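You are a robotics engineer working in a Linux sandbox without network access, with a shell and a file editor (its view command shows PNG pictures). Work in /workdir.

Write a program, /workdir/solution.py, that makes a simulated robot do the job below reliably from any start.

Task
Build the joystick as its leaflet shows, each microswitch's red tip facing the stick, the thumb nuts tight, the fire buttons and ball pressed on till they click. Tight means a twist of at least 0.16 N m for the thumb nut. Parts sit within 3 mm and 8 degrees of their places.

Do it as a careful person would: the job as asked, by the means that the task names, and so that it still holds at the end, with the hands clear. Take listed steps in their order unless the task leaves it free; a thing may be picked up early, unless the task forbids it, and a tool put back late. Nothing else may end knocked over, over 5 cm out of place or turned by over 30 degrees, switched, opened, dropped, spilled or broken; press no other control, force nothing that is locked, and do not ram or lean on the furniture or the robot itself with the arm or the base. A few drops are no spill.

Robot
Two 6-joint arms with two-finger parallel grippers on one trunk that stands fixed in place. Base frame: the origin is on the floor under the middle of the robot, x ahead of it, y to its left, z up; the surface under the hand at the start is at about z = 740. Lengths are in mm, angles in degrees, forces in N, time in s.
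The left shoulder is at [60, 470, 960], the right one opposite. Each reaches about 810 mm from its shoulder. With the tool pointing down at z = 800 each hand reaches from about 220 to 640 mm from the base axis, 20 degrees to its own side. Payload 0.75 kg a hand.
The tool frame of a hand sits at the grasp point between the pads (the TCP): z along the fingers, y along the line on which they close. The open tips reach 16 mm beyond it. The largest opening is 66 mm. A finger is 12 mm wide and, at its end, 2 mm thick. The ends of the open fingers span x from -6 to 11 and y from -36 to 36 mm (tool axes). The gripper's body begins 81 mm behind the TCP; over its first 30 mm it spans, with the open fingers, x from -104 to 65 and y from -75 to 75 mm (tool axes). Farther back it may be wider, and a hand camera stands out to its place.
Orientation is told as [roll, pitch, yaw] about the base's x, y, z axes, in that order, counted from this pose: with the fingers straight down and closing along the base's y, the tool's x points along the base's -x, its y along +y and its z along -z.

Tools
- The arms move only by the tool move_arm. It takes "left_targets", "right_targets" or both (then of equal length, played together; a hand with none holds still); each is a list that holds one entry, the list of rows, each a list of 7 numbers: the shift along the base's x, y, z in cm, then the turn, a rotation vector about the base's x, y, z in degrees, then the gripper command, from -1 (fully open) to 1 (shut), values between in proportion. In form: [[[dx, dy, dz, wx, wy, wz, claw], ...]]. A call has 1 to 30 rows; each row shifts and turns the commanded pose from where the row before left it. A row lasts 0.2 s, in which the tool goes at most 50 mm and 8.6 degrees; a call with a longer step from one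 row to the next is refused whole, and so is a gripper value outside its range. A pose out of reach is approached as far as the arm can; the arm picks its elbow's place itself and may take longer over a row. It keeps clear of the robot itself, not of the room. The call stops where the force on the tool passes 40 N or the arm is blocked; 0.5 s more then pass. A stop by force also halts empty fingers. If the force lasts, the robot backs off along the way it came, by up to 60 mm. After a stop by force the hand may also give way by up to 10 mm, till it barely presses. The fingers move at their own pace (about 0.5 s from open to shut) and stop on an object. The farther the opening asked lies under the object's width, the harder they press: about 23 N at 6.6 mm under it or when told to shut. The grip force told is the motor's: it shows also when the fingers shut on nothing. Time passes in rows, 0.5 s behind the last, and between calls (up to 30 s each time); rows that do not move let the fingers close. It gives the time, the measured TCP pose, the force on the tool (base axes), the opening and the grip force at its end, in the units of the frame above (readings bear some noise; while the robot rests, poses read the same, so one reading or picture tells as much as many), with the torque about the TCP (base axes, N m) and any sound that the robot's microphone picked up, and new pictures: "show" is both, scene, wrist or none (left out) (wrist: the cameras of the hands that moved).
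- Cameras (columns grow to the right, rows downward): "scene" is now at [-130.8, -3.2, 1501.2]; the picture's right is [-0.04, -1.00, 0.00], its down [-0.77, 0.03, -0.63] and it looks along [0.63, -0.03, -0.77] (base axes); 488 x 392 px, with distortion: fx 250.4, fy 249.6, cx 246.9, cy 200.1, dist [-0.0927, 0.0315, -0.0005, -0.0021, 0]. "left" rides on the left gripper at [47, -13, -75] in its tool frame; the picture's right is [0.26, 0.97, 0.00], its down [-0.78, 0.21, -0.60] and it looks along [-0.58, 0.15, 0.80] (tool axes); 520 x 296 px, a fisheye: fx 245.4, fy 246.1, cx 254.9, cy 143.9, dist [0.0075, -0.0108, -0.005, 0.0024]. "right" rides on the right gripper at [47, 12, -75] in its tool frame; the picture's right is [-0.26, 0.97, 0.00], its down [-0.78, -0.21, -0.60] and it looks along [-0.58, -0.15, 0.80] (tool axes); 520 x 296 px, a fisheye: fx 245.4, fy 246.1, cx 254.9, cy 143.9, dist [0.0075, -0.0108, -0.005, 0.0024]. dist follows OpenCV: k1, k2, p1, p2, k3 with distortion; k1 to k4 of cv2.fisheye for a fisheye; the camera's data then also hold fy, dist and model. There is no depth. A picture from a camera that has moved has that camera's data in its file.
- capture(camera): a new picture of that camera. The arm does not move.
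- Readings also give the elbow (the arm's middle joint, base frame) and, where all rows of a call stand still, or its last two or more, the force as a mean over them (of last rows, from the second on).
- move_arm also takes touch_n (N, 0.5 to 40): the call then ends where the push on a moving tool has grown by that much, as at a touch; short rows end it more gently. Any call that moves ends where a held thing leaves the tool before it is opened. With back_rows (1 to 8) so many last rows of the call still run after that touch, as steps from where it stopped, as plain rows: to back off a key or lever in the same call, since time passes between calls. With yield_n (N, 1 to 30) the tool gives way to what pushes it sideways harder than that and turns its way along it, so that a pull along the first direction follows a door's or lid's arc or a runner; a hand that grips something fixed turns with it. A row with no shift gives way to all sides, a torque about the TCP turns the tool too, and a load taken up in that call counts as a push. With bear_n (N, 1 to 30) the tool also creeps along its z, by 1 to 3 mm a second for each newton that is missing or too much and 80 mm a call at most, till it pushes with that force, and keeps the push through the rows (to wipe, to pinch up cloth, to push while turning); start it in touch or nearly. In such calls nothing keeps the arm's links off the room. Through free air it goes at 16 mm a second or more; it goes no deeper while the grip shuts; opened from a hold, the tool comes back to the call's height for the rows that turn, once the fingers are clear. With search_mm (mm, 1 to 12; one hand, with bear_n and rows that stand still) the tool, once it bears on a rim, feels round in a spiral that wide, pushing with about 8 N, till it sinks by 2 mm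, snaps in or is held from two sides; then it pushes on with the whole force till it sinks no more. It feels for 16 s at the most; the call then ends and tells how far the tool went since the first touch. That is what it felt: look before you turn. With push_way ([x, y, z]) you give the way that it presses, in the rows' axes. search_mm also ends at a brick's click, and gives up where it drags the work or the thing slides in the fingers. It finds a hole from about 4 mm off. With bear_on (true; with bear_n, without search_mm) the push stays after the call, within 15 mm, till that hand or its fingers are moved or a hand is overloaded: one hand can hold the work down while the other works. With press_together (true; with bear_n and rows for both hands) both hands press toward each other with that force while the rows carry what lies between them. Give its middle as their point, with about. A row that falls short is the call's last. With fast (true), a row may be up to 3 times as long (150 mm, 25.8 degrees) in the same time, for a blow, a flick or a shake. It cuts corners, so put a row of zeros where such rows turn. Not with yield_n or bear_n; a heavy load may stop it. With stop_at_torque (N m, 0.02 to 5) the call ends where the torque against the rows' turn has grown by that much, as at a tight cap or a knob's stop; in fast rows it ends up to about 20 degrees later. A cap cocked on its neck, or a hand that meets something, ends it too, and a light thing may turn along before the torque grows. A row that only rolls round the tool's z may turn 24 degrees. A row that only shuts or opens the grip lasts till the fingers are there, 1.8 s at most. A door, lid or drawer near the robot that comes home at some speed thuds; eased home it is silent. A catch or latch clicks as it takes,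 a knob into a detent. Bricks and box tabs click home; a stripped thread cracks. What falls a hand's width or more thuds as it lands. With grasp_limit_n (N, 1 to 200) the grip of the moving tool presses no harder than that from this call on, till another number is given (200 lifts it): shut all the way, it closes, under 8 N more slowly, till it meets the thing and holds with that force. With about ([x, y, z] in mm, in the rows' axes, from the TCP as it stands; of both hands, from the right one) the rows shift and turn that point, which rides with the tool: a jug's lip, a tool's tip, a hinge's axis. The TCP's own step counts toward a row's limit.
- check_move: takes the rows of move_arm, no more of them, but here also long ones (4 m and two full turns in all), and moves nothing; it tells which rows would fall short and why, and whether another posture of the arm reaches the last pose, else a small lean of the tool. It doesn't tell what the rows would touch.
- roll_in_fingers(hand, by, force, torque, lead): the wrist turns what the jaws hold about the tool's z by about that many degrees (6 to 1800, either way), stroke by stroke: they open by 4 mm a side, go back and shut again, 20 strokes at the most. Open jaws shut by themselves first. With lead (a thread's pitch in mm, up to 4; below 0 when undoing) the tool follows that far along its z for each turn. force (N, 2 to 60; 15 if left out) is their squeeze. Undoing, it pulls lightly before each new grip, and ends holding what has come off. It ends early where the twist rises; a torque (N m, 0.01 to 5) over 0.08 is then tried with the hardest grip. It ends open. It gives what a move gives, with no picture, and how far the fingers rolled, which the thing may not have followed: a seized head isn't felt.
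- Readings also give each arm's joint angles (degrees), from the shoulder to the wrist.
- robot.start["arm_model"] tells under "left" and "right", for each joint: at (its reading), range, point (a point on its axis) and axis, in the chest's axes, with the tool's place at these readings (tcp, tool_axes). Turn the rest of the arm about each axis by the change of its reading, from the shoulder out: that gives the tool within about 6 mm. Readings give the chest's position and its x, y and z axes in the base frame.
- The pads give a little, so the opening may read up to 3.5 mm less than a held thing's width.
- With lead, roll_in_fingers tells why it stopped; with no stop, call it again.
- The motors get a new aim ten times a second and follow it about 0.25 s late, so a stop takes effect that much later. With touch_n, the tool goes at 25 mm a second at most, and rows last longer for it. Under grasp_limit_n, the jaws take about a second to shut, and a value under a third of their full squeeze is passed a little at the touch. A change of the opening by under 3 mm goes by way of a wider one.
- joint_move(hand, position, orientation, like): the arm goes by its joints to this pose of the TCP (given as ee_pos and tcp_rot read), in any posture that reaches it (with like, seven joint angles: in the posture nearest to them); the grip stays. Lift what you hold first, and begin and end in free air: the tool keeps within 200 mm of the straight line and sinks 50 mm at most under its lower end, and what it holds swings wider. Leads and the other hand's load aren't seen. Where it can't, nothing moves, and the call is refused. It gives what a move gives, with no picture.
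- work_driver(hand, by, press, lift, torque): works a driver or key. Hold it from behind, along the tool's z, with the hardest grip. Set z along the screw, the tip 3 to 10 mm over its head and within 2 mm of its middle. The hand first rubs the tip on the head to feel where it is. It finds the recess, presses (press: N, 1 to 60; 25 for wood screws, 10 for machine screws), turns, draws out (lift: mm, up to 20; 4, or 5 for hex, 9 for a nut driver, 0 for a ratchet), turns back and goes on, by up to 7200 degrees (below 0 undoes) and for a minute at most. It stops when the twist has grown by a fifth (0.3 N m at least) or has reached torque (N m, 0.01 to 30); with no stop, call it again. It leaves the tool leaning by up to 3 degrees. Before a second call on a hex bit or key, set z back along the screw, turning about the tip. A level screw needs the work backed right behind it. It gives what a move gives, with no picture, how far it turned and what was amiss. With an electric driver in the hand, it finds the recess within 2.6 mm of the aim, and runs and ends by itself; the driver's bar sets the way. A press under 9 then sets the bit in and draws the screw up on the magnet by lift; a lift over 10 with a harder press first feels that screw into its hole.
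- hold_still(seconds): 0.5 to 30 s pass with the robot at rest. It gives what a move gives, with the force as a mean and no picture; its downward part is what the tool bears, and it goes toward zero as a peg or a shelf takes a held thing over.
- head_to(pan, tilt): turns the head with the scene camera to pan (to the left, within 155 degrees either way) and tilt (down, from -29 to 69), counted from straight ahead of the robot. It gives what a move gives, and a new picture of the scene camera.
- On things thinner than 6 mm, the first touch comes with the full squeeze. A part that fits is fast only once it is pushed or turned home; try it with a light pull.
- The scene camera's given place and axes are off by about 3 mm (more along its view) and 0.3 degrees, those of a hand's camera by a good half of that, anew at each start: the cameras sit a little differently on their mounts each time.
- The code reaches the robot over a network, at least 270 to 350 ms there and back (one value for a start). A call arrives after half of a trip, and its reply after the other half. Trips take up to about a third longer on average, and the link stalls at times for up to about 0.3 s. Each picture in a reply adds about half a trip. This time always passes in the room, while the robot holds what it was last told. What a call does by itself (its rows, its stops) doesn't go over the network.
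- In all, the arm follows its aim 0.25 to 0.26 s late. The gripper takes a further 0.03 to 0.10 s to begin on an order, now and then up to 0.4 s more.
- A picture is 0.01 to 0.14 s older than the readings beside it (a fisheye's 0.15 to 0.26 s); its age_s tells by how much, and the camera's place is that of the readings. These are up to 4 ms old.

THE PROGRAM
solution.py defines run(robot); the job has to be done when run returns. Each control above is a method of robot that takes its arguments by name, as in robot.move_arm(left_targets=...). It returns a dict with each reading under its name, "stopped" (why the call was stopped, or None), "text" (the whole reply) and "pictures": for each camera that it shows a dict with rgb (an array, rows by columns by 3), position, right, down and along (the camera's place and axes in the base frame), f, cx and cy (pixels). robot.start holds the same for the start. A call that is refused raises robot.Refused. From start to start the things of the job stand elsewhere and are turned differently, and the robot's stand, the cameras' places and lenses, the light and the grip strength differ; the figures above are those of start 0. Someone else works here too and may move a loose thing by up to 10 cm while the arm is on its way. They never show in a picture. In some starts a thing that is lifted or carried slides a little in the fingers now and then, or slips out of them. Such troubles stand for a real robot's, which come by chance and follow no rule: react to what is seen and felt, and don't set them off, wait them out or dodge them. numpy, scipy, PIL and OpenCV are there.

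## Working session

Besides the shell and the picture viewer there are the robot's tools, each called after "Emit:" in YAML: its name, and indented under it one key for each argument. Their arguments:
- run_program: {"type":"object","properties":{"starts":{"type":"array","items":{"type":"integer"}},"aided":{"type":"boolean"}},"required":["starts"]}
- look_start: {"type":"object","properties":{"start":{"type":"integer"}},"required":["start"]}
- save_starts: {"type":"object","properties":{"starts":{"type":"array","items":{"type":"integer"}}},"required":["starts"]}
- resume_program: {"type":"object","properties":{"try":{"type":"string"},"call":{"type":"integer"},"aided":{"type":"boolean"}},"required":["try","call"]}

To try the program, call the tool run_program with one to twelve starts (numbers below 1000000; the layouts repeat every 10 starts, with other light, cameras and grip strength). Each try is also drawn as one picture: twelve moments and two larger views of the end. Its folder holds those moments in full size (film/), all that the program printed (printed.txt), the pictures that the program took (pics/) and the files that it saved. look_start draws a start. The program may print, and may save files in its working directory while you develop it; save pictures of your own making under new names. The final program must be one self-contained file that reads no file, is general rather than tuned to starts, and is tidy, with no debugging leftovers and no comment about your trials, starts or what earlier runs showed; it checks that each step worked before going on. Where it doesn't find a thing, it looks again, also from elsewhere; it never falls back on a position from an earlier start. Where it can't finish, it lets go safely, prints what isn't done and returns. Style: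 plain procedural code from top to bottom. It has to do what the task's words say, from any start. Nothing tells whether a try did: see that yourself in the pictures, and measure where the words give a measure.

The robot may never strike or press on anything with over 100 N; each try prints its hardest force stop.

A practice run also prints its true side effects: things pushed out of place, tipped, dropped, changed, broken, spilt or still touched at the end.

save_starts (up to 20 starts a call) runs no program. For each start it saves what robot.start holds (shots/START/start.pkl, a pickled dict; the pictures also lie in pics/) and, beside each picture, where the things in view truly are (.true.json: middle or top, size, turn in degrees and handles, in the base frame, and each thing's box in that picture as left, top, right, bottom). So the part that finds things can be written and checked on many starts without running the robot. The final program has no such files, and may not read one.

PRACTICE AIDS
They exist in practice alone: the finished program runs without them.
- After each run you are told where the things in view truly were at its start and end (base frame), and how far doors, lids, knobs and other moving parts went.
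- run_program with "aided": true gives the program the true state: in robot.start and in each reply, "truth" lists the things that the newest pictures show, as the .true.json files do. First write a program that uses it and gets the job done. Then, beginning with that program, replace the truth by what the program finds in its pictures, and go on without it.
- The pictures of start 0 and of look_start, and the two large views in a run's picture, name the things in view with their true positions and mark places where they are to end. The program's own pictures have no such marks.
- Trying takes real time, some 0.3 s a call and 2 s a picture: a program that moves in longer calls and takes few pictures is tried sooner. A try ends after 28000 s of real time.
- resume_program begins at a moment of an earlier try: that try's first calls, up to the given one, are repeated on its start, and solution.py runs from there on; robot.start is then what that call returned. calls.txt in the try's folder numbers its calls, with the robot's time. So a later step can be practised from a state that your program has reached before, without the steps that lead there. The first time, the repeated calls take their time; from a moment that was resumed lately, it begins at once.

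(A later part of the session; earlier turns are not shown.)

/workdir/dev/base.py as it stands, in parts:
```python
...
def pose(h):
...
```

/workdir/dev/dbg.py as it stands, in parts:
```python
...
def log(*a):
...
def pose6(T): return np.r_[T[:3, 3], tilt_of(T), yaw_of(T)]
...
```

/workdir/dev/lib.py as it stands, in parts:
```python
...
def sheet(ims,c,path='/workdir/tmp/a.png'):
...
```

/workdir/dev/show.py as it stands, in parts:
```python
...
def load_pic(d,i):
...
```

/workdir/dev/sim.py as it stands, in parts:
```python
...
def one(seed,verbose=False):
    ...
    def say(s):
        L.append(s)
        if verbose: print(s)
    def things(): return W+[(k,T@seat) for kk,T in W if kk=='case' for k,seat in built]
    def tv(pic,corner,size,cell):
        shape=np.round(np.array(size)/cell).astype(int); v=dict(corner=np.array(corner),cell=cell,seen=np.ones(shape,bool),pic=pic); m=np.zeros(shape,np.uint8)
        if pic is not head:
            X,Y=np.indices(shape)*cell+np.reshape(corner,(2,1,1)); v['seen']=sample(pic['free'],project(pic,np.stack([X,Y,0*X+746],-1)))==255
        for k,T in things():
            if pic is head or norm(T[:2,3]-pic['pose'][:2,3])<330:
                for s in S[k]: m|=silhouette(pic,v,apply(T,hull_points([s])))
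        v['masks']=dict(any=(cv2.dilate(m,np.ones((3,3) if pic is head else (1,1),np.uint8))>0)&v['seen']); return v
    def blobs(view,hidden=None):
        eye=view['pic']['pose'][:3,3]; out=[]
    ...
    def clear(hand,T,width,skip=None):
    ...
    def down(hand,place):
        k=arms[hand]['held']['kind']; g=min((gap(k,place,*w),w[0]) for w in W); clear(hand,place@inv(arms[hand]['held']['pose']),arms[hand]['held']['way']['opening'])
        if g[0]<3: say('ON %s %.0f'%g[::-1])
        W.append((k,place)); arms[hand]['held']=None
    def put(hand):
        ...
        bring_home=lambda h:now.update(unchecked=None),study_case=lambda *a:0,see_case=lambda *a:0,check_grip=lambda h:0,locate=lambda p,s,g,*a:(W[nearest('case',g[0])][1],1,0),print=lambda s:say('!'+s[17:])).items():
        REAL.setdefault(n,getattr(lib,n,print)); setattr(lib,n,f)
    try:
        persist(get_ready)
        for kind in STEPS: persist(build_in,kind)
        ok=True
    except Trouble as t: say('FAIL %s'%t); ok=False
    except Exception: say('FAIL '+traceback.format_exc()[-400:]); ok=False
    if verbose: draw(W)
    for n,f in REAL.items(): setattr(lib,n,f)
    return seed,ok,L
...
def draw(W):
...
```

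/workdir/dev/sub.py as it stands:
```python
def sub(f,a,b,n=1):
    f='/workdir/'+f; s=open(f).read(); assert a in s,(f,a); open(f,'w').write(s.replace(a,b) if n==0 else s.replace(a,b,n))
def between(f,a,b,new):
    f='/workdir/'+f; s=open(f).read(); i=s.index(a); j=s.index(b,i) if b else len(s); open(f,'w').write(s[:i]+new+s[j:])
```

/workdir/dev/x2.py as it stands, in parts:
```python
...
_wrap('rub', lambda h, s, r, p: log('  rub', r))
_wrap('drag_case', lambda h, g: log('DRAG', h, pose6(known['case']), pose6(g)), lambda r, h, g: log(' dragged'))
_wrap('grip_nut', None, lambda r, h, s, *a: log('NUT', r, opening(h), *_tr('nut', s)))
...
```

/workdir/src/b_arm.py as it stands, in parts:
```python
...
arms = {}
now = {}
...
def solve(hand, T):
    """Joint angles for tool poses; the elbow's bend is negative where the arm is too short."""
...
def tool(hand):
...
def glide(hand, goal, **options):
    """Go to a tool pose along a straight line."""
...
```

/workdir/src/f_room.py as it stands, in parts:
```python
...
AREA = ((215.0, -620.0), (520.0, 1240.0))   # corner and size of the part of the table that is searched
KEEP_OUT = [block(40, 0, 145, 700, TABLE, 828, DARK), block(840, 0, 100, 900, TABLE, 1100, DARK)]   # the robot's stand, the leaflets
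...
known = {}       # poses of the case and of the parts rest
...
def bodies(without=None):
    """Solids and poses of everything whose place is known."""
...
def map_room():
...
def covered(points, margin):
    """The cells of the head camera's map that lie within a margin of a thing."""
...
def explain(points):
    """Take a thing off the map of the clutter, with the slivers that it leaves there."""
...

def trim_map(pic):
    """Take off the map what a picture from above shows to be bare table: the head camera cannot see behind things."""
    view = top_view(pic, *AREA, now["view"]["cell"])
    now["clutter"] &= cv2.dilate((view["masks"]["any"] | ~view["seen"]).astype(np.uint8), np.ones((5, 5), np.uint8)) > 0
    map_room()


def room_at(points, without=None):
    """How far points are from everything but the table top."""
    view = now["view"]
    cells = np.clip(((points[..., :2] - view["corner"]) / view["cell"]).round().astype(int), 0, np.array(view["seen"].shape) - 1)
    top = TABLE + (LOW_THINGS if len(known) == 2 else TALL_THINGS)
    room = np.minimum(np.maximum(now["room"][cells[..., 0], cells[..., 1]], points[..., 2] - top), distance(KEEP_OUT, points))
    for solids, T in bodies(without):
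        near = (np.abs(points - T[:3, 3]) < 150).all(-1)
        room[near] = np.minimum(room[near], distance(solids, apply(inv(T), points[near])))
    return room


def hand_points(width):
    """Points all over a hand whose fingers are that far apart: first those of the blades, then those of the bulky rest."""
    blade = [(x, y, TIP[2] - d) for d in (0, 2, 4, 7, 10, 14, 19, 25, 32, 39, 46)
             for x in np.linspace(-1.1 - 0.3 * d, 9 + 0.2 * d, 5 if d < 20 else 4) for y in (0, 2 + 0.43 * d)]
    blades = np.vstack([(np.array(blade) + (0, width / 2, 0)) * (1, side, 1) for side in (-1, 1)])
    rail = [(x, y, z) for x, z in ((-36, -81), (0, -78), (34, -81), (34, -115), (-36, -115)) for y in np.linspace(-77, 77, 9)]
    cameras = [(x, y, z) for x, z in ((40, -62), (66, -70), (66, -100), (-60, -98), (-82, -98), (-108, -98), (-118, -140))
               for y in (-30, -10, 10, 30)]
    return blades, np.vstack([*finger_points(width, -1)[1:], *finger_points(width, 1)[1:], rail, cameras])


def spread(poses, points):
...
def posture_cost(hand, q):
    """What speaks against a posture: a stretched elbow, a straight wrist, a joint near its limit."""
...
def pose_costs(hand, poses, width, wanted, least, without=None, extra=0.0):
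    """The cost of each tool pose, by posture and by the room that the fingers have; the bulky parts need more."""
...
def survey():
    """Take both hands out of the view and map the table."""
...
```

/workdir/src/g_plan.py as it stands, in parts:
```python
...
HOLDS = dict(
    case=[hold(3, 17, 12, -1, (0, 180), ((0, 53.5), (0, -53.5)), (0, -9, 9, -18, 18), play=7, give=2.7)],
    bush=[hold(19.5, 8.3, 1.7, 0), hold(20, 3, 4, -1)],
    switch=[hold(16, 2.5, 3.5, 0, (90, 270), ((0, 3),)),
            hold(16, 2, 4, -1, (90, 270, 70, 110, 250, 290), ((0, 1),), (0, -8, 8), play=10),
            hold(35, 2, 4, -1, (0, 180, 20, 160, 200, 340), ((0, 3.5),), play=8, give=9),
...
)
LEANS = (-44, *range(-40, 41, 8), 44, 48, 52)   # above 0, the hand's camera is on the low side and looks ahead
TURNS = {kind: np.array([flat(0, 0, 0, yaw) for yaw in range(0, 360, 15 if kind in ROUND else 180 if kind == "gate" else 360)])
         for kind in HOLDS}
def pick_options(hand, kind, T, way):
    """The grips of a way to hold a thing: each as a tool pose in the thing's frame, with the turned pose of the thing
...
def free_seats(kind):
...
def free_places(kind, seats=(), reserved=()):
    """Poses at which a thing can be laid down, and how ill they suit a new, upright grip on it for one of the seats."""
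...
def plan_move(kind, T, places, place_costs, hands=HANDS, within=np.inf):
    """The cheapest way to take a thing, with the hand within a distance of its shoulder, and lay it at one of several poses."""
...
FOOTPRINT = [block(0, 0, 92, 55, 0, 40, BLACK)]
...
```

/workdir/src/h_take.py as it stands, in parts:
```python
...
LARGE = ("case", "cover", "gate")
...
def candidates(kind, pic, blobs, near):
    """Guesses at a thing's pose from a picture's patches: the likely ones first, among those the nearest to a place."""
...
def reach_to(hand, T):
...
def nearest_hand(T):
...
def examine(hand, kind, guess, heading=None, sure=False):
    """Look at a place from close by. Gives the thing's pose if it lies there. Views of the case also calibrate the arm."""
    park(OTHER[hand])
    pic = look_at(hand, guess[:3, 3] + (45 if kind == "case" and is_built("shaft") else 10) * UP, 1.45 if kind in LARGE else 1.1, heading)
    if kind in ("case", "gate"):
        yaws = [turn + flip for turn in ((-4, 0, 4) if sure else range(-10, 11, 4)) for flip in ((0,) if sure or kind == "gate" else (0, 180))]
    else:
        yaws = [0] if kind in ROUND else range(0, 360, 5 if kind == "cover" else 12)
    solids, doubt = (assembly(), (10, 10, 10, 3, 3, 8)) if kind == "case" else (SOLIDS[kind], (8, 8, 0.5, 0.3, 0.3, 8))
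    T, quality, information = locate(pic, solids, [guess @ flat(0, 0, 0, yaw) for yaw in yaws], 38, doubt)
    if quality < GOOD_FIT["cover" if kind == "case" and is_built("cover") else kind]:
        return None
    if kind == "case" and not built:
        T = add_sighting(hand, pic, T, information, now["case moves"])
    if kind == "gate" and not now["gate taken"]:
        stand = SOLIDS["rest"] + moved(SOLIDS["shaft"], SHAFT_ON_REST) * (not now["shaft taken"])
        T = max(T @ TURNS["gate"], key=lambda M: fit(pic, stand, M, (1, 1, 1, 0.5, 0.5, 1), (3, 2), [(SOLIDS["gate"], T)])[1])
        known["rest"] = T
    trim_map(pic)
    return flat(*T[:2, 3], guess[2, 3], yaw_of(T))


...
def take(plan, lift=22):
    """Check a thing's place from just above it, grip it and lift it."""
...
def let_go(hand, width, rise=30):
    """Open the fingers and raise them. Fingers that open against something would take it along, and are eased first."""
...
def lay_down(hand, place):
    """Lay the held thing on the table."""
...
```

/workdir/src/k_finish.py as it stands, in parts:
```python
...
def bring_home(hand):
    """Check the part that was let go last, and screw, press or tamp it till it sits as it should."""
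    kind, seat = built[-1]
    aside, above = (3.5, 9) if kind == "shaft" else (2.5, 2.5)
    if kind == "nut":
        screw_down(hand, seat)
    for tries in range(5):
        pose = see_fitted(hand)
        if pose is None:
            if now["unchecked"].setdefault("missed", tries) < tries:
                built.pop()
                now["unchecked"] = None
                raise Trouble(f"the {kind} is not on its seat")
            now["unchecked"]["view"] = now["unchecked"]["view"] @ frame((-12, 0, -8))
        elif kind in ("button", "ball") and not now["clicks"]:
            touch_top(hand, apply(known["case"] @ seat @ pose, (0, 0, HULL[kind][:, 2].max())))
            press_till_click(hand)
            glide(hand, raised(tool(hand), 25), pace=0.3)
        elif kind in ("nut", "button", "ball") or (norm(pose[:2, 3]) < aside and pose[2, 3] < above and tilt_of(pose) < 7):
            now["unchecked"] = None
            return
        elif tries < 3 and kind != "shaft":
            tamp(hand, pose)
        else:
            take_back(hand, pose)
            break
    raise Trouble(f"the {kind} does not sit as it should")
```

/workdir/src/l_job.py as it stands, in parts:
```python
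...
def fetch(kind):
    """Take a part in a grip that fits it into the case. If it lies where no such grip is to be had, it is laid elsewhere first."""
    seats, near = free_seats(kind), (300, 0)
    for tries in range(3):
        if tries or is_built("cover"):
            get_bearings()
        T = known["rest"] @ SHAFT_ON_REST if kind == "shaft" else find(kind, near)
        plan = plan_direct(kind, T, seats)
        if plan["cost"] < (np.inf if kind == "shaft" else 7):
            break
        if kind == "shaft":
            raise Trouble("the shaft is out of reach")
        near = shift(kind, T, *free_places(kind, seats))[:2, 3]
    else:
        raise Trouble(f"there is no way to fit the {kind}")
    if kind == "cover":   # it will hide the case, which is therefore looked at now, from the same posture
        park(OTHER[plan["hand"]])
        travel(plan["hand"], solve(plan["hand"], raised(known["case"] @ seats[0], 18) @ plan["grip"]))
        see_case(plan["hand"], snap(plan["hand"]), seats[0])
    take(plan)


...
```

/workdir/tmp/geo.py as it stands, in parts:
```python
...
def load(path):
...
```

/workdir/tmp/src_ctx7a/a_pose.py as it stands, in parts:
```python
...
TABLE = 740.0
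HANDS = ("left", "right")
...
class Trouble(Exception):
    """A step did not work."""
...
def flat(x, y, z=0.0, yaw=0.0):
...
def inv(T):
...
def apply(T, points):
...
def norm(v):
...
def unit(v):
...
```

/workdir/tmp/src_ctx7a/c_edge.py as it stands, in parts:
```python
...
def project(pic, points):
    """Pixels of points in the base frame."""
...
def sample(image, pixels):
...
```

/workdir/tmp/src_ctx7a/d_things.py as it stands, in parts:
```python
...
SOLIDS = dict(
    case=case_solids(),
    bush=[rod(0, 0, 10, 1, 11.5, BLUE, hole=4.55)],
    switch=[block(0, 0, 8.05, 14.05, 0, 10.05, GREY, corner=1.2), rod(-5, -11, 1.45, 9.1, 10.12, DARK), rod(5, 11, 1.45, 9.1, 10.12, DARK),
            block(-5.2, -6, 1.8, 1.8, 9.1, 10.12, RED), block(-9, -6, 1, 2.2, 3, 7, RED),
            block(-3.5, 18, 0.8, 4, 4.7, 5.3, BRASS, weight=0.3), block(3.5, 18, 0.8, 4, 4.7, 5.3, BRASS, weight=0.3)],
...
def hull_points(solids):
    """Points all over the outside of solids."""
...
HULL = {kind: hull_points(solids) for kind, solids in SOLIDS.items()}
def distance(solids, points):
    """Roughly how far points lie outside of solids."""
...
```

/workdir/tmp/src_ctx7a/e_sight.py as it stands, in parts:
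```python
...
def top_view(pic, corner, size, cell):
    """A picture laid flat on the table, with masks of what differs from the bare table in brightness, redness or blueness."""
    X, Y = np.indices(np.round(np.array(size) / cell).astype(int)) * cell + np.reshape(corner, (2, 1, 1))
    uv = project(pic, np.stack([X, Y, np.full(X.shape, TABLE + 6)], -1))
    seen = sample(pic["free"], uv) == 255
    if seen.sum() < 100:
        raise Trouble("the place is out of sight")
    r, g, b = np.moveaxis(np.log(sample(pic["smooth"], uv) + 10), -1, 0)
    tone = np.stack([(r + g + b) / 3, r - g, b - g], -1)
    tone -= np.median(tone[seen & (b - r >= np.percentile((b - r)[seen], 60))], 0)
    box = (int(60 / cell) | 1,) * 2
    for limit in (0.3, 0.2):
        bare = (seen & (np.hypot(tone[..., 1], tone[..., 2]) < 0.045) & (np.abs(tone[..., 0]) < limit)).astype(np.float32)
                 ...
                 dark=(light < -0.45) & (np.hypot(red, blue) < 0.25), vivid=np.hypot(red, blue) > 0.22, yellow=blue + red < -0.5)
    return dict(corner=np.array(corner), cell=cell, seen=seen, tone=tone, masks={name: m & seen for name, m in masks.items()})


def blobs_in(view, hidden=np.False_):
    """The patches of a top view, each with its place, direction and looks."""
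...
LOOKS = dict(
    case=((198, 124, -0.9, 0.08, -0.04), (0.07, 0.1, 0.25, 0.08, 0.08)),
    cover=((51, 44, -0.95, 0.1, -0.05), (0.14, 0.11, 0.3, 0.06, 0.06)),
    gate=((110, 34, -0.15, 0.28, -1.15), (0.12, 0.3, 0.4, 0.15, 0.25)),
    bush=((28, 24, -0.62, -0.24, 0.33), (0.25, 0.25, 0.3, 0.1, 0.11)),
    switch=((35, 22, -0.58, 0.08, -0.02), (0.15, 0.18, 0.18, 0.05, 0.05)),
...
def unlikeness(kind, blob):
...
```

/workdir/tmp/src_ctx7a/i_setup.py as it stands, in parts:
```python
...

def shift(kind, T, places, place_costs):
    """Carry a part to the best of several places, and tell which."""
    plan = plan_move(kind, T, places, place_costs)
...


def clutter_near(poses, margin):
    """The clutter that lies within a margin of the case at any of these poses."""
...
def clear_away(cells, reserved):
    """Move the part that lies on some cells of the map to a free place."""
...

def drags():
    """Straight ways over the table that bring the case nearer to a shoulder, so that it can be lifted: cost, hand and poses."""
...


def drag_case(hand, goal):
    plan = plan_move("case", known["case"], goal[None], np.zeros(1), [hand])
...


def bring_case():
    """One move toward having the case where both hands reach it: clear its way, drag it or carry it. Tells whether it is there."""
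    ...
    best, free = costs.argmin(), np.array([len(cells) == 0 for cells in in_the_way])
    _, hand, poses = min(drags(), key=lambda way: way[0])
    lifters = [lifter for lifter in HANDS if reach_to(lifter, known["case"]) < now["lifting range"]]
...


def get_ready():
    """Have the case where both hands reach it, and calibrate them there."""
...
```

```bash
cd /workdir/dev && export OMP_NUM_THREADS=1 && for s in 9 36 47 52 58; do python3 sim.py $s | uniq | tr '\n' ' ' | cut -c1-300; echo; cp ../tmp/a.png ../tmp/s$s.png; done; python3 -c "
import cv2,numpy as np
ims=[cv2.imread('/workdir/tmp/s%d.png'%s)[:,150:1090] for s in (9,47,52,58)]
cv2.imwrite('/workdir/tmp/a.png',np.vstack([np.hstack(ims[:2]),np.hstack(ims[2:])]))"
```

```text
move-ball:4 !there is no way to move the case. FAIL there is no way to move the case 

move-ball:5 move-nut:1 ON ball -13 drag-case:0 move-case:1 move-bush:5 bush:1 switch:0 switch:1 move-switch:1 switch:1 shaft:0 gate:0 cover:1 nut:0 button:0 washer:0 ball:0 

move-nut:2 move-case:1 move-bush:1 bush:1 switch:0 switch:1 move-switch:3 switch:1 shaft:1 gate:0 cover:1 nut:0 button:7 button:0 !there is no way to move the washer. FAIL there is no way to move the washer 

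move-case:2 bush:1 move-switch:9 switch:0 move-switch:5 switch:0 !there is no way to move the switch. miss switch !there is no way to move the switch. miss switch !there is no way to move the switch. miss switch !there is no way to move the switch. miss switch FAIL there is no way to move the switch

move-ball:4 !there is no way to move the case. FAIL there is no way to move the case 
```

View /workdir/tmp/a.png

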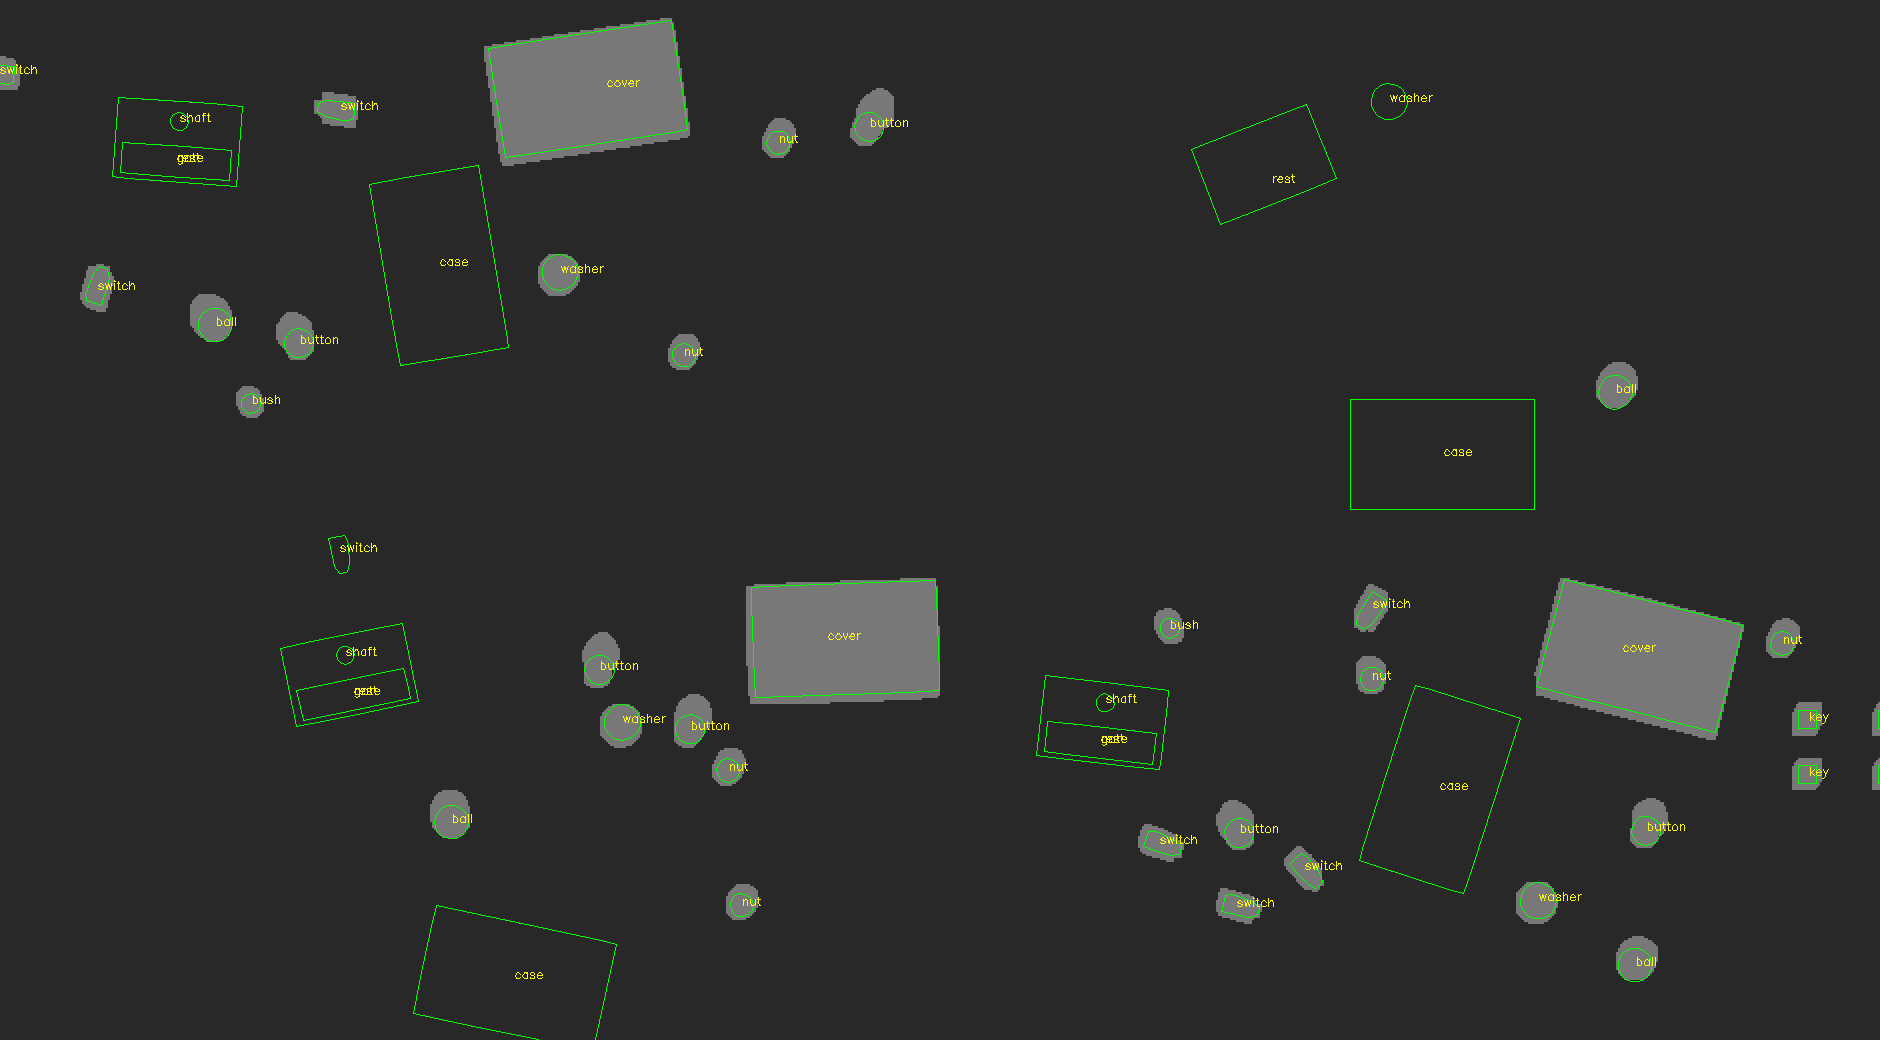

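```bash
cd /workdir/dev && python3 - <<'E'
from sub import *
sub('dev/sim.py',"        W.append((k,place));","        verbose and print('@',place[:2,3].round(),[(kk,T[:2,3].round()) for kk,T in W if kk in ('case',g[1]) and g[0]<3]); W.append((k,place));")
sub('dev/sim.py',"    if verbose: draw(W)\n","""    if verbose:
        draw(W); k=L[-1].split()[-1][:-1] if L[-1][-1]=='.' else L[-1].split()[-1]
        for kk,T in W:
            if kk==k and not ok:
                for hand in HANDS:
                  for way in HOLDS[k]:
                    g,t,c,l=pick_options(hand,k,T,way); poses=(T@TURNS[k])[:,None]@g; okk=np.isfinite(posture_cost(hand,solve(hand,poses)))
                    if not okk.any(): continue
                    b,u=(spread(poses[okk],pts) for pts in hand_points(way['opening'])); room=room_at(b,k).min(-1,initial=99); br=np.minimum(room_at(u,k),u[...,2]-TABLE).min(-1,initial=99)
                    print(hand,T[:2,3],'reach %.0f'%reach_to(hand,T),'cost %.1f'%c.min(),'postures',okk.sum(),'blade ok',(room>1).sum(),'bulk ok',(br>3).sum(),'best bulk %.1f'%br.max(),'both',((room>1)&(br>3)).sum())
""")
E
export OMP_NUM_THREADS=1; python3 sim.py 36 | head -6;  python3 sim.py 52 | tail -9; python3 sim.py 47 | tail -3
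```

```text
move-ball:5
@ [ 275. -210.] []
move-nut:1
ON ball -13
@ [ 290. -210.] [('case', array([442.,  10.])), ('ball', array([ 275., -210.]))]
drag-case:0
!there is no way to move the switch.
miss switch
miss switch
!there is no way to move the switch.
miss switch
miss switch
FAIL there is no way to move the switch
left [703.96 130.65] reach 728 cost inf postures 5 blade ok 5 bulk ok 0 best bulk 1.1 both 0
left [703.96 130.65] reach 728 cost inf postures 2 blade ok 2 bulk ok 0 best bulk -1.0 both 0
!there is no way to move the washer.
FAIL there is no way to move the washer
left [633.38  20.86] reach 728 cost inf postures 2 blade ok 2 bulk ok 0 best bulk 1.9 both 0
```

```bash
cd /workdir/dev && python3 - <<'E'
from sub import *
between('src/f_room.py','def trim_map','def room_at','''def trim_map(pic, T):
    """Take off the map what a picture from above shows to be bare table about a pose: the head camera cannot see behind things."""
    view = top_view(pic, *AREA, now["view"]["cell"])
    unsure = cv2.dilate((view["masks"]["any"] | ~view["seen"]).astype(np.uint8), np.ones((5, 5), np.uint8)) > 0
    now["clutter"] &= unsure | ~covered(T[None, :3, 3], 90)
    map_room()


''')
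sub('src/h_take.py','    trim_map(pic)\n','    trim_map(pic, T)\n')
sub('dev/sim.py','trim_map(pic)','trim_map(pic,W[i][1])')
sub('src/f_room.py','((40, -62), (66, -70), (66, -100),','((40, -62), (53, -69), (66, -81), (66, -111),')
sub('src/g_plan.py','44, 48, 52)','44, 48, 52, 56)')
between('src/i_setup.py','def drag_case','def bring_case','''def plan_drag(cost, hand, poses):
    """The best grip for dragging the case through poses."""
    way = HOLDS["case"][0]
    grips, turned, costs, _ = pick_options(hand, "case", poses[0], way)
    best = np.argsort(costs)[:40]
    total = pose_costs(hand, np.array(poses)[:, None] @ grips[best], way["opening"], 10, 3, "case", costs[best]).max(0)
    i = best[total.argmin()]
    return dict(cost=cost + total.min() / 3, hand=hand, kind="case", way=way, at=turned[i], grip=grips[i], poses=poses)


def drag_case(plan):
    hand = plan["hand"]
    take(plan, lift=0)
    glide(hand, flat(*(plan["poses"][-1] - known.pop("case"))[:2, 3], 1) @ tool(hand), pace=0.12, free=False)
    let_go(hand, plan["way"]["opening"], 45)


''')
between('src/i_setup.py','    _, hand, poses = min(drags','def get_ready','''    lifters = [hand for hand in HANDS if reach_to(hand, known["case"]) < now["lifting range"]]
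    plan = plan_move("case", known["case"], stations[free], costs[free], lifters, now["lifting range"])
    if free[best] and np.isfinite(plan["cost"]):
        take(plan)
        lay_down(plan["hand"], plan["to"])
        known["case"] = plan["to"]
        now["case moves"] += 1
        return False
    drag = min((plan_drag(*way) for way in sorted(drags(), key=lambda way: way[0])[:8]), key=lambda plan: plan["cost"])
    poses = drag["poses"]
    on_the_way = clutter_near(poses, 8 if np.isfinite(drag["cost"]) else 70)
    if not free[best]:
        clear_away(in_the_way[best], [stations[best], *poses * (reach_to(drag["hand"], poses[0]) > now["lifting range"] - 55)])
    elif len(on_the_way):
        clear_away(on_the_way, [*poses, stations[best]])
    elif np.isfinite(drag["cost"]):
        drag_case(drag)
    else:
        raise Trouble("there is no way to move the case")
    return False


''')
sub('dev/x2.py',"lambda h, g: log('DRAG', h, pose6(known['case']), pose6(g)), lambda r, h, g: log(' dragged')","lambda p: log('DRAG', p['hand'], pose6(known['case']), pose6(p['poses'][-1])), lambda r, p: log(' dragged')")
E
export OMP_NUM_THREADS=1 OPENBLAS_NUM_THREADS=1; python3 sim.py 0 100
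```

```text
85 !there is no way to move the nut.|miss nut|FAIL there is no way to move the nut
93 !there is no way to move the bush.|miss bush|FAIL there is no way to move the bush
ok 98 of 100 moves 3.9 415s
```

```bash
cd /workdir/dev && export OMP_NUM_THREADS=1 && for s in 85 93; do python3 sim.py $s | tail -3 | cut -c1-300; cp ../tmp/a.png ../tmp/s$s.png; done; python3 -c "
import cv2,numpy as np
ims=[cv2.imread('/workdir/tmp/s%d.png'%s)[:,250:990] for s in (85,93)]
cv2.imwrite('/workdir/tmp/a.png',np.hstack(ims))"
```

```text
FAIL there is no way to move the nut
left [663.82  72.08] reach 723 cost inf postures 3 blade ok 3 bulk ok 0 best bulk 1.6 both 0
left [663.82  72.08] reach 723 cost inf postures 2 blade ok 2 bulk ok 0 best bulk 0.0 both 0
left [624.61 -12.59] reach 743 cost inf postures 1 blade ok 0 bulk ok 0 best bulk 0.0 both 0
right [624.61 -12.59] reach 727 cost inf postures 6 blade ok 0 bulk ok 0 best bulk 1.3 both 0
right [624.61 -12.59] reach 727 cost inf postures 3 blade ok 0 bulk ok 0 best bulk 0.0 both 0
```

View /workdir/tmp/a.png

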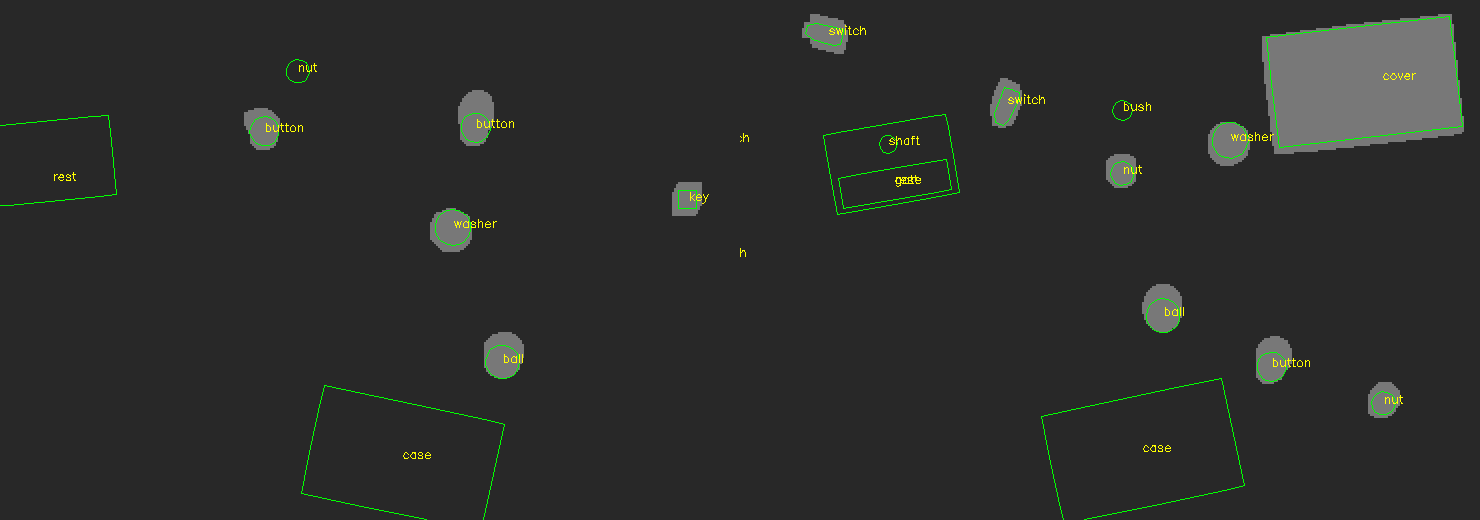

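```bash
cd /workdir/dev && python3 - <<'E'
from sub import *
between('src/i_setup.py','def shift','def drags','''def clutter_near(poses, margin, solids=FOOTPRINT):
    """The clutter that lies within a margin of the case, or of other solids, at any of these poses."""
    cells = np.c_[np.argwhere(now["clutter"]) * now["view"]["cell"] + now["view"]["corner"], np.full(now["clutter"].sum(), TABLE + 5)]
    cells = cells[np.linalg.norm(cells - poses[0][:3, 3], axis=1) < 350]
    cells = cells[np.min([distance(solids, apply(inv(T), cells)) for T in poses], 0) < margin]
    return cells[:, :2] if len(cells) > 20 else cells[:0, :2]


def shift(kind, T, reserved=(), depth=0):
    """Carry a part to a free place, or else a neighbour that is in the hand's way. Gives the part's pose."""
    plan = plan_move(kind, T, *free_places(kind, free_seats(kind), reserved))
    if np.isfinite(plan["cost"]):
        take(plan)
        lay_down(plan["hand"], plan["to"])
        return plan["to"]
    back = unit(arms[nearest_hand(T)]["shoulder"][:2] - T[:2, 3])
    for margin in (35, 55, 80):
        cells = clutter_near([flat(*length * back) @ T for length in (20, 50, 80)], margin, SOLIDS["bush"])
        if len(cells) and depth < 2:
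            survey()
            clear_away(cells, [T, *reserved], depth + 1)
            return T
    now["shunned"].append(T[:2, 3])
    raise Trouble(f"there is no way to move the {kind}")


def clear_away(cells, reserved, depth=0):
    """Move the part that lies on some cells of the map to a free place."""
    def doubt(pair):
        blob, kind = pair
        return unlikeness(kind, blob) + max(np.linalg.norm(cells - blob["at"], axis=1).min() - 110 * (kind == "cover"), 0) + 8 * (kind == "cover")

    kinds = [kind for kind in LOOKS if kind not in ("case", "gate") and len(free_seats(kind))]
    for blob, kind in sorted(itertools.product(now["blobs"], kinds), key=doubt)[:3]:
        for guess in candidates(kind, now["scene"], [blob], blob["at"]):
            T = examine(nearest_hand(guess), kind, guess)
            if T is not None:
                explain(apply(T, HULL[kind]))
                shift(kind, T, reserved, depth)
                return
    raise Trouble("something unknown lies in the way")


''')
sub('src/l_job.py','near = shift(kind, T, *free_places(kind, seats))[:2, 3]','near = shift(kind, T)[:2, 3]')
sub('src/l_job.py','''    for tries in range(3):
        if tries or''','''    for tries in range(5):
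        if tries or''')
E
export OMP_NUM_THREADS=1 OPENBLAS_NUM_THREADS=1; for s in 85 93; do python3 sim.py $s | tr '\n' ' ' | cut -c1-500; echo; done
cat > blobs.py <<'E'
"""blobs.py : rank of the true things among the head camera's candidates, over first surveys of runs"""
import lib; from lib import *
from show import load_pic
NAMES=dict(bush='bush',switch='switch',nut='nut',button='button',washer='washer',ball='ball',cover='cover',gate='gate',case='case')
bad=0;tot=0;false=0
for d in sorted(glob.glob('/workdir/runs/03[78]_*')+glob.glob('/workdir/runs/04[4-9]_*')):
    for f in sorted(glob.glob(d+'/dbg/p00[7-9].pkl')):
        p=pickle.load(open(f,'rb'))
        if p['camera']=='scene' and p.get('truth'): break
    else: continue
    p=load_pic(d,p['id']); known.clear(); now.update({'shunned':[],'gate taken':False}); B=blobs_in(top_view(p,*AREA,2.0)); out=[]
    for k in NAMES:
        ts=[t for t in p['truth'] if k in t['name']]; C=candidates(k,p,B,(300,0)); hit=set()
        for t in ts:
            r=[i for i,T in enumerate(C) if norm(T[:2,3]-t['centre'][:2])<(38 if k in LARGE else 22)]; tot+=1; hit|=set(r)
            if not r or r[0]>len(ts)+1: out.append('%s(%.0f,%.0f)%s'%(k,*t['centre'][:2],r[:1])); bad+=1
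        false+=len([i for i in range(max(hit,default=0)) if i not in hit])
    if out: print(d[14:],*out)
print(bad,tot,'false before true',false)
E
python3 blobs.py
```

```text
move-case:2 @ [276. -33.] [] bush:1 switch:0 switch:0 switch:0 switch:1 shaft:0 gate:0 cover:1 nut:0 move-button:2 @ [530. 165.] [] move-nut:10 @ [485. 105.] [] nut:0 button:0 button:2 washer:0 ball:0 

move-case:1 @ [284. -33.] [] move-nut:3 @ [ 485. -105.] [] move-bush:10 @ [470.  90.] [] bush:1 move-switch:3 @ [485. 105.] [] switch:0 switch:0 move-switch:6 @ [470. 240.] [] switch:1 switch:1 shaft:0 gate:0 cover:1 nut:0 nut:0 button:0 button:0 washer:1 ball:0 

037_start7 case(522,-610)[]
037_start9 button(655,-53)[]
038_start10 switch(587,475)[7]
038_start14 switch(641,162)[18]
038_start15 case(522,-660)[]
038_start17 nut(567,26)[14]
038_start27 nut(567,26)[14]
7 303 false before true 65
```

```bash
cd /workdir/dev && cat > /tmp/v.py <<'E'
import sys; sys.path.insert(0,'/workdir/dev')
from lib import *
from show import load_pic
ims=[]
for r,x,y,k in (('037_start9',655,-53,'button'),('038_start10',587,475,'switch'),('038_start14',641,162,'switch'),('038_start17',567,26,'nut')):
    d='/workdir/runs/'+r
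    for f in sorted(glob.glob(d+'/dbg/p00[7-9].pkl')):
        p=pickle.load(open(f,'rb'))
        if p['camera']=='scene' and p.get('truth'): break
    p=load_pic(d,p['id']); v=top_view(p,*AREA,2.0); X,Y=np.indices((320,320))/2+np.reshape((x-80,y-80),(2,1,1))
    im=sample(p['rgb'],project(p,np.stack([X,Y,0*X+746],-1)))[...,::-1].copy()
    for (n,m),c in zip(v['masks'].items(),[(0,255,0),(255,0,0),(255,0,255),(0,255,255),(0,0,255),(255,255,255)]):
        for ct in cv2.findContours(m.astype(np.uint8),cv2.RETR_LIST,1)[0]:
            cv2.polylines(im,[((ct[:,0,::-1]*2+v['corner']-(x-80,y-80))*2)[:,::-1].astype(np.int32)],True,c)
    ims.append(im[::-1,::-1])
    for b in blobs_in(v):
        if norm(b['at']-(x,y))<35: print(r,b['at'].round(),np.exp(b['looks'][:2]).round(),b['looks'][2:],'%.0f'%unlikeness(k,b))
sheet(ims,4)
E
python3 /tmp/v.py
```

```text
037_start9 [685. -44.] [58. 34.] [-0.29  0.53 -0.4 ] 1
038_start10 [589. 477.] [39. 23.] [-0.64  0.11  0.  ] 1
038_start10 [589. 473.] [36. 19.] [-0.77  0.1   0.02] 3
038_start14 [640. 158.] [18. 17.] [-0.63  0.22 -0.08] 29
038_start17 [549.  40.] [106.  47.] [-0.25  0.48 -0.35] 70
038_start17 [579.  28.] [26. 18.] [-0.32  0.16 -0.32] 12
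```

View /workdir/tmp/a.png

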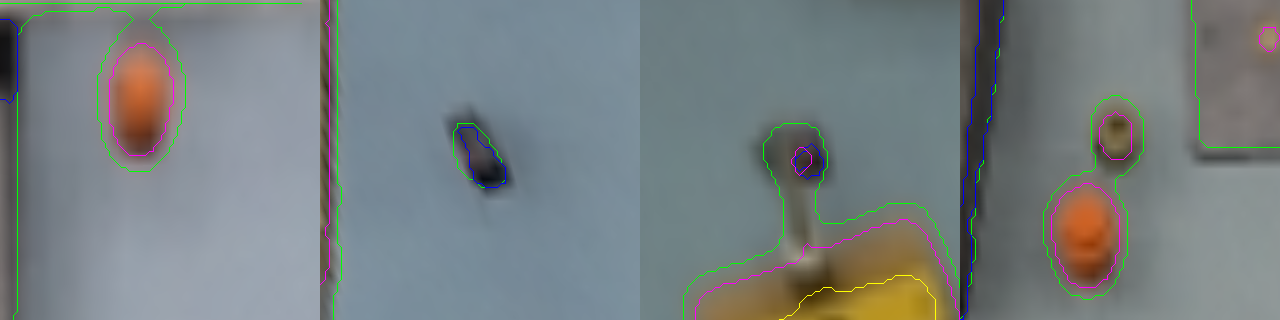

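```bash
cd /workdir/dev && python3 - <<'E'
from sub import *
sub('src/e_sight.py','''    return dict(corner=np''','''    masks["parted"] = cv2.morphologyEx(masks["any"].astype(np.uint8), cv2.MORPH_OPEN, cv2.getStructuringElement(cv2.MORPH_ELLIPSE, (9, 9))) > 0
    return dict(corner=np''')
E
python3 blobs.py; cd .. && ./build.sh dev/dbg.py dev/x2.py && python3 -m pyflakes solution.py 2>/dev/null | head
```

```text
037_start7 case(522,-610)[]
037_start9 button(655,-53)[]
038_start10 switch(587,475)[7]
038_start14 switch(641,162)[18]
038_start15 case(522,-660)[]
038_start17 nut(567,26)[14]
038_start27 nut(567,26)[14]
7 303 false before true 66
```

```bash
cd /workdir/dev && python3 - <<'E'
from sub import *
between('src/e_sight.py','    masks = dict(any','    return dict(corner','''    odd = np.hypot(np.hypot(red, blue) / 0.065, light / np.where(light > 0, 0.2, 0.5))
    masks = dict(any=odd > 1, plain=odd > 1.7, dark=(light < -0.45) & (np.hypot(red, blue) < 0.25),
                 vivid=np.hypot(red, blue) > 0.22, yellow=blue + red < -0.5)
''')
between('src/f_room.py','''    now["blobs"] = blobs_in(view)''','    for solids, T in bodies() + ','''    hidden = [covered(apply(T, hull_points([solid])), 6) for solids, T in bodies() for solid in solids[:3]]
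    now["blobs"] = blobs_in(view) + (blobs_in(view, np.any(hidden, 0)) if hidden else [])
''')
E
python3 blobs.py; grep -n "examine.*switch" ../runs/038_start14/log.txt | cut -c1-160 | head
```

```text
037_start7 case(522,-610)[]
037_start9 button(655,-53)[]
038_start10 switch(587,475)[7]
038_start14 switch(641,162)[19]
038_start15 case(522,-660)[]
5 303 false before true 48
165:[148 415]  examine left switch [404.7   4.  740.    0.   90. ] [405.8   3.  740.    0.    9.4] [([403.0, 2.0, 745.0], 9.0, 0)]
196:[174 471]  examine left switch [430.7 153.2 740.    0.  153.4] [432.1 154.8 740.    0.   69.6] [([427.0, 150.0, 745.0], 68.0, 0)]
229:[201 529]  examine left switch [512.8 265.3 740.    0.  180. ] [509.8 268.  740.    0.  103.5] [([507.0, 259.0, 745.0], 102.0, 0)]
261:[228 592]  examine right switch [ 484.8 -567.7  740.     0.   135. ] None [([305.0, -26.0, 765.0], -13.0, 0)]
265:[230 597]  examine right switch [ 593.9 -512.6  740.     0.   135. ] None [([305.0, -26.0, 765.0], -13.0, 0)]
269:[232 602]  examine right switch [ 537.8 -565.7  740.     0.   135. ] None [([305.0, -26.0, 765.0], -13.0, 0)]
273:[234 606]  examine right switch [ 590.9 -564.7  740.     0.   180. ] None [([305.0, -26.0, 765.0], -13.0, 0)]
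277:[236 612]  examine right switch [ 482.8 -513.6  740.     0.   135. ] None [([305.0, -26.0, 765.0], -13.0, 0)]
281:[239 622]  examine left switch [436.7  72.1 740.    0.  180. ] None [([305.0, -26.0, 765.0], -13.0, 0)]
285:[261 689]  examine left switch [643.  169.2 740.    0.   95.2] [641.7 166.3 740.    0.   10.9] [([641.0, 162.0, 745.0], 9.0, 0)]
```

```bash
cd /workdir/dev && python3 - <<'E'
from sub import *
between('src/f_room.py','''    hidden = [covered''','def survey','''    outlines = [apply(T, hull_points(solids)) for solids, T in bodies() + [(KEEP_OUT[:1], np.eye(4))]]
    now["blobs"] = blobs_in(view) + blobs_in(view, np.any([covered(points, 6) for points in outlines], 0))
    for points in outlines:
        explain(points)


''')
E
OMP_NUM_THREADS=1 python3 sim.py 5 | tr '\n' ' ' | cut -c1-400; cd .. && ./build.sh dev/dbg.py dev/x2.py
```

```text
move-ball:30 @ [ 260. -225.] [] move-washer:30 @ [335. 150.] [] case:1 @ [ 456. -126.] [] move-case:1 @ [280. -33.] [] bush:1 switch:0 switch:5 switch:0 move-switch:2 @ [530. 300.] [] switch:1 shaft:1 gate:0 cover:0 nut:0 move-nut:1 @ [ 590. -285.] [] nut:0 button:0 button:0 washer:0 ball:0 
```

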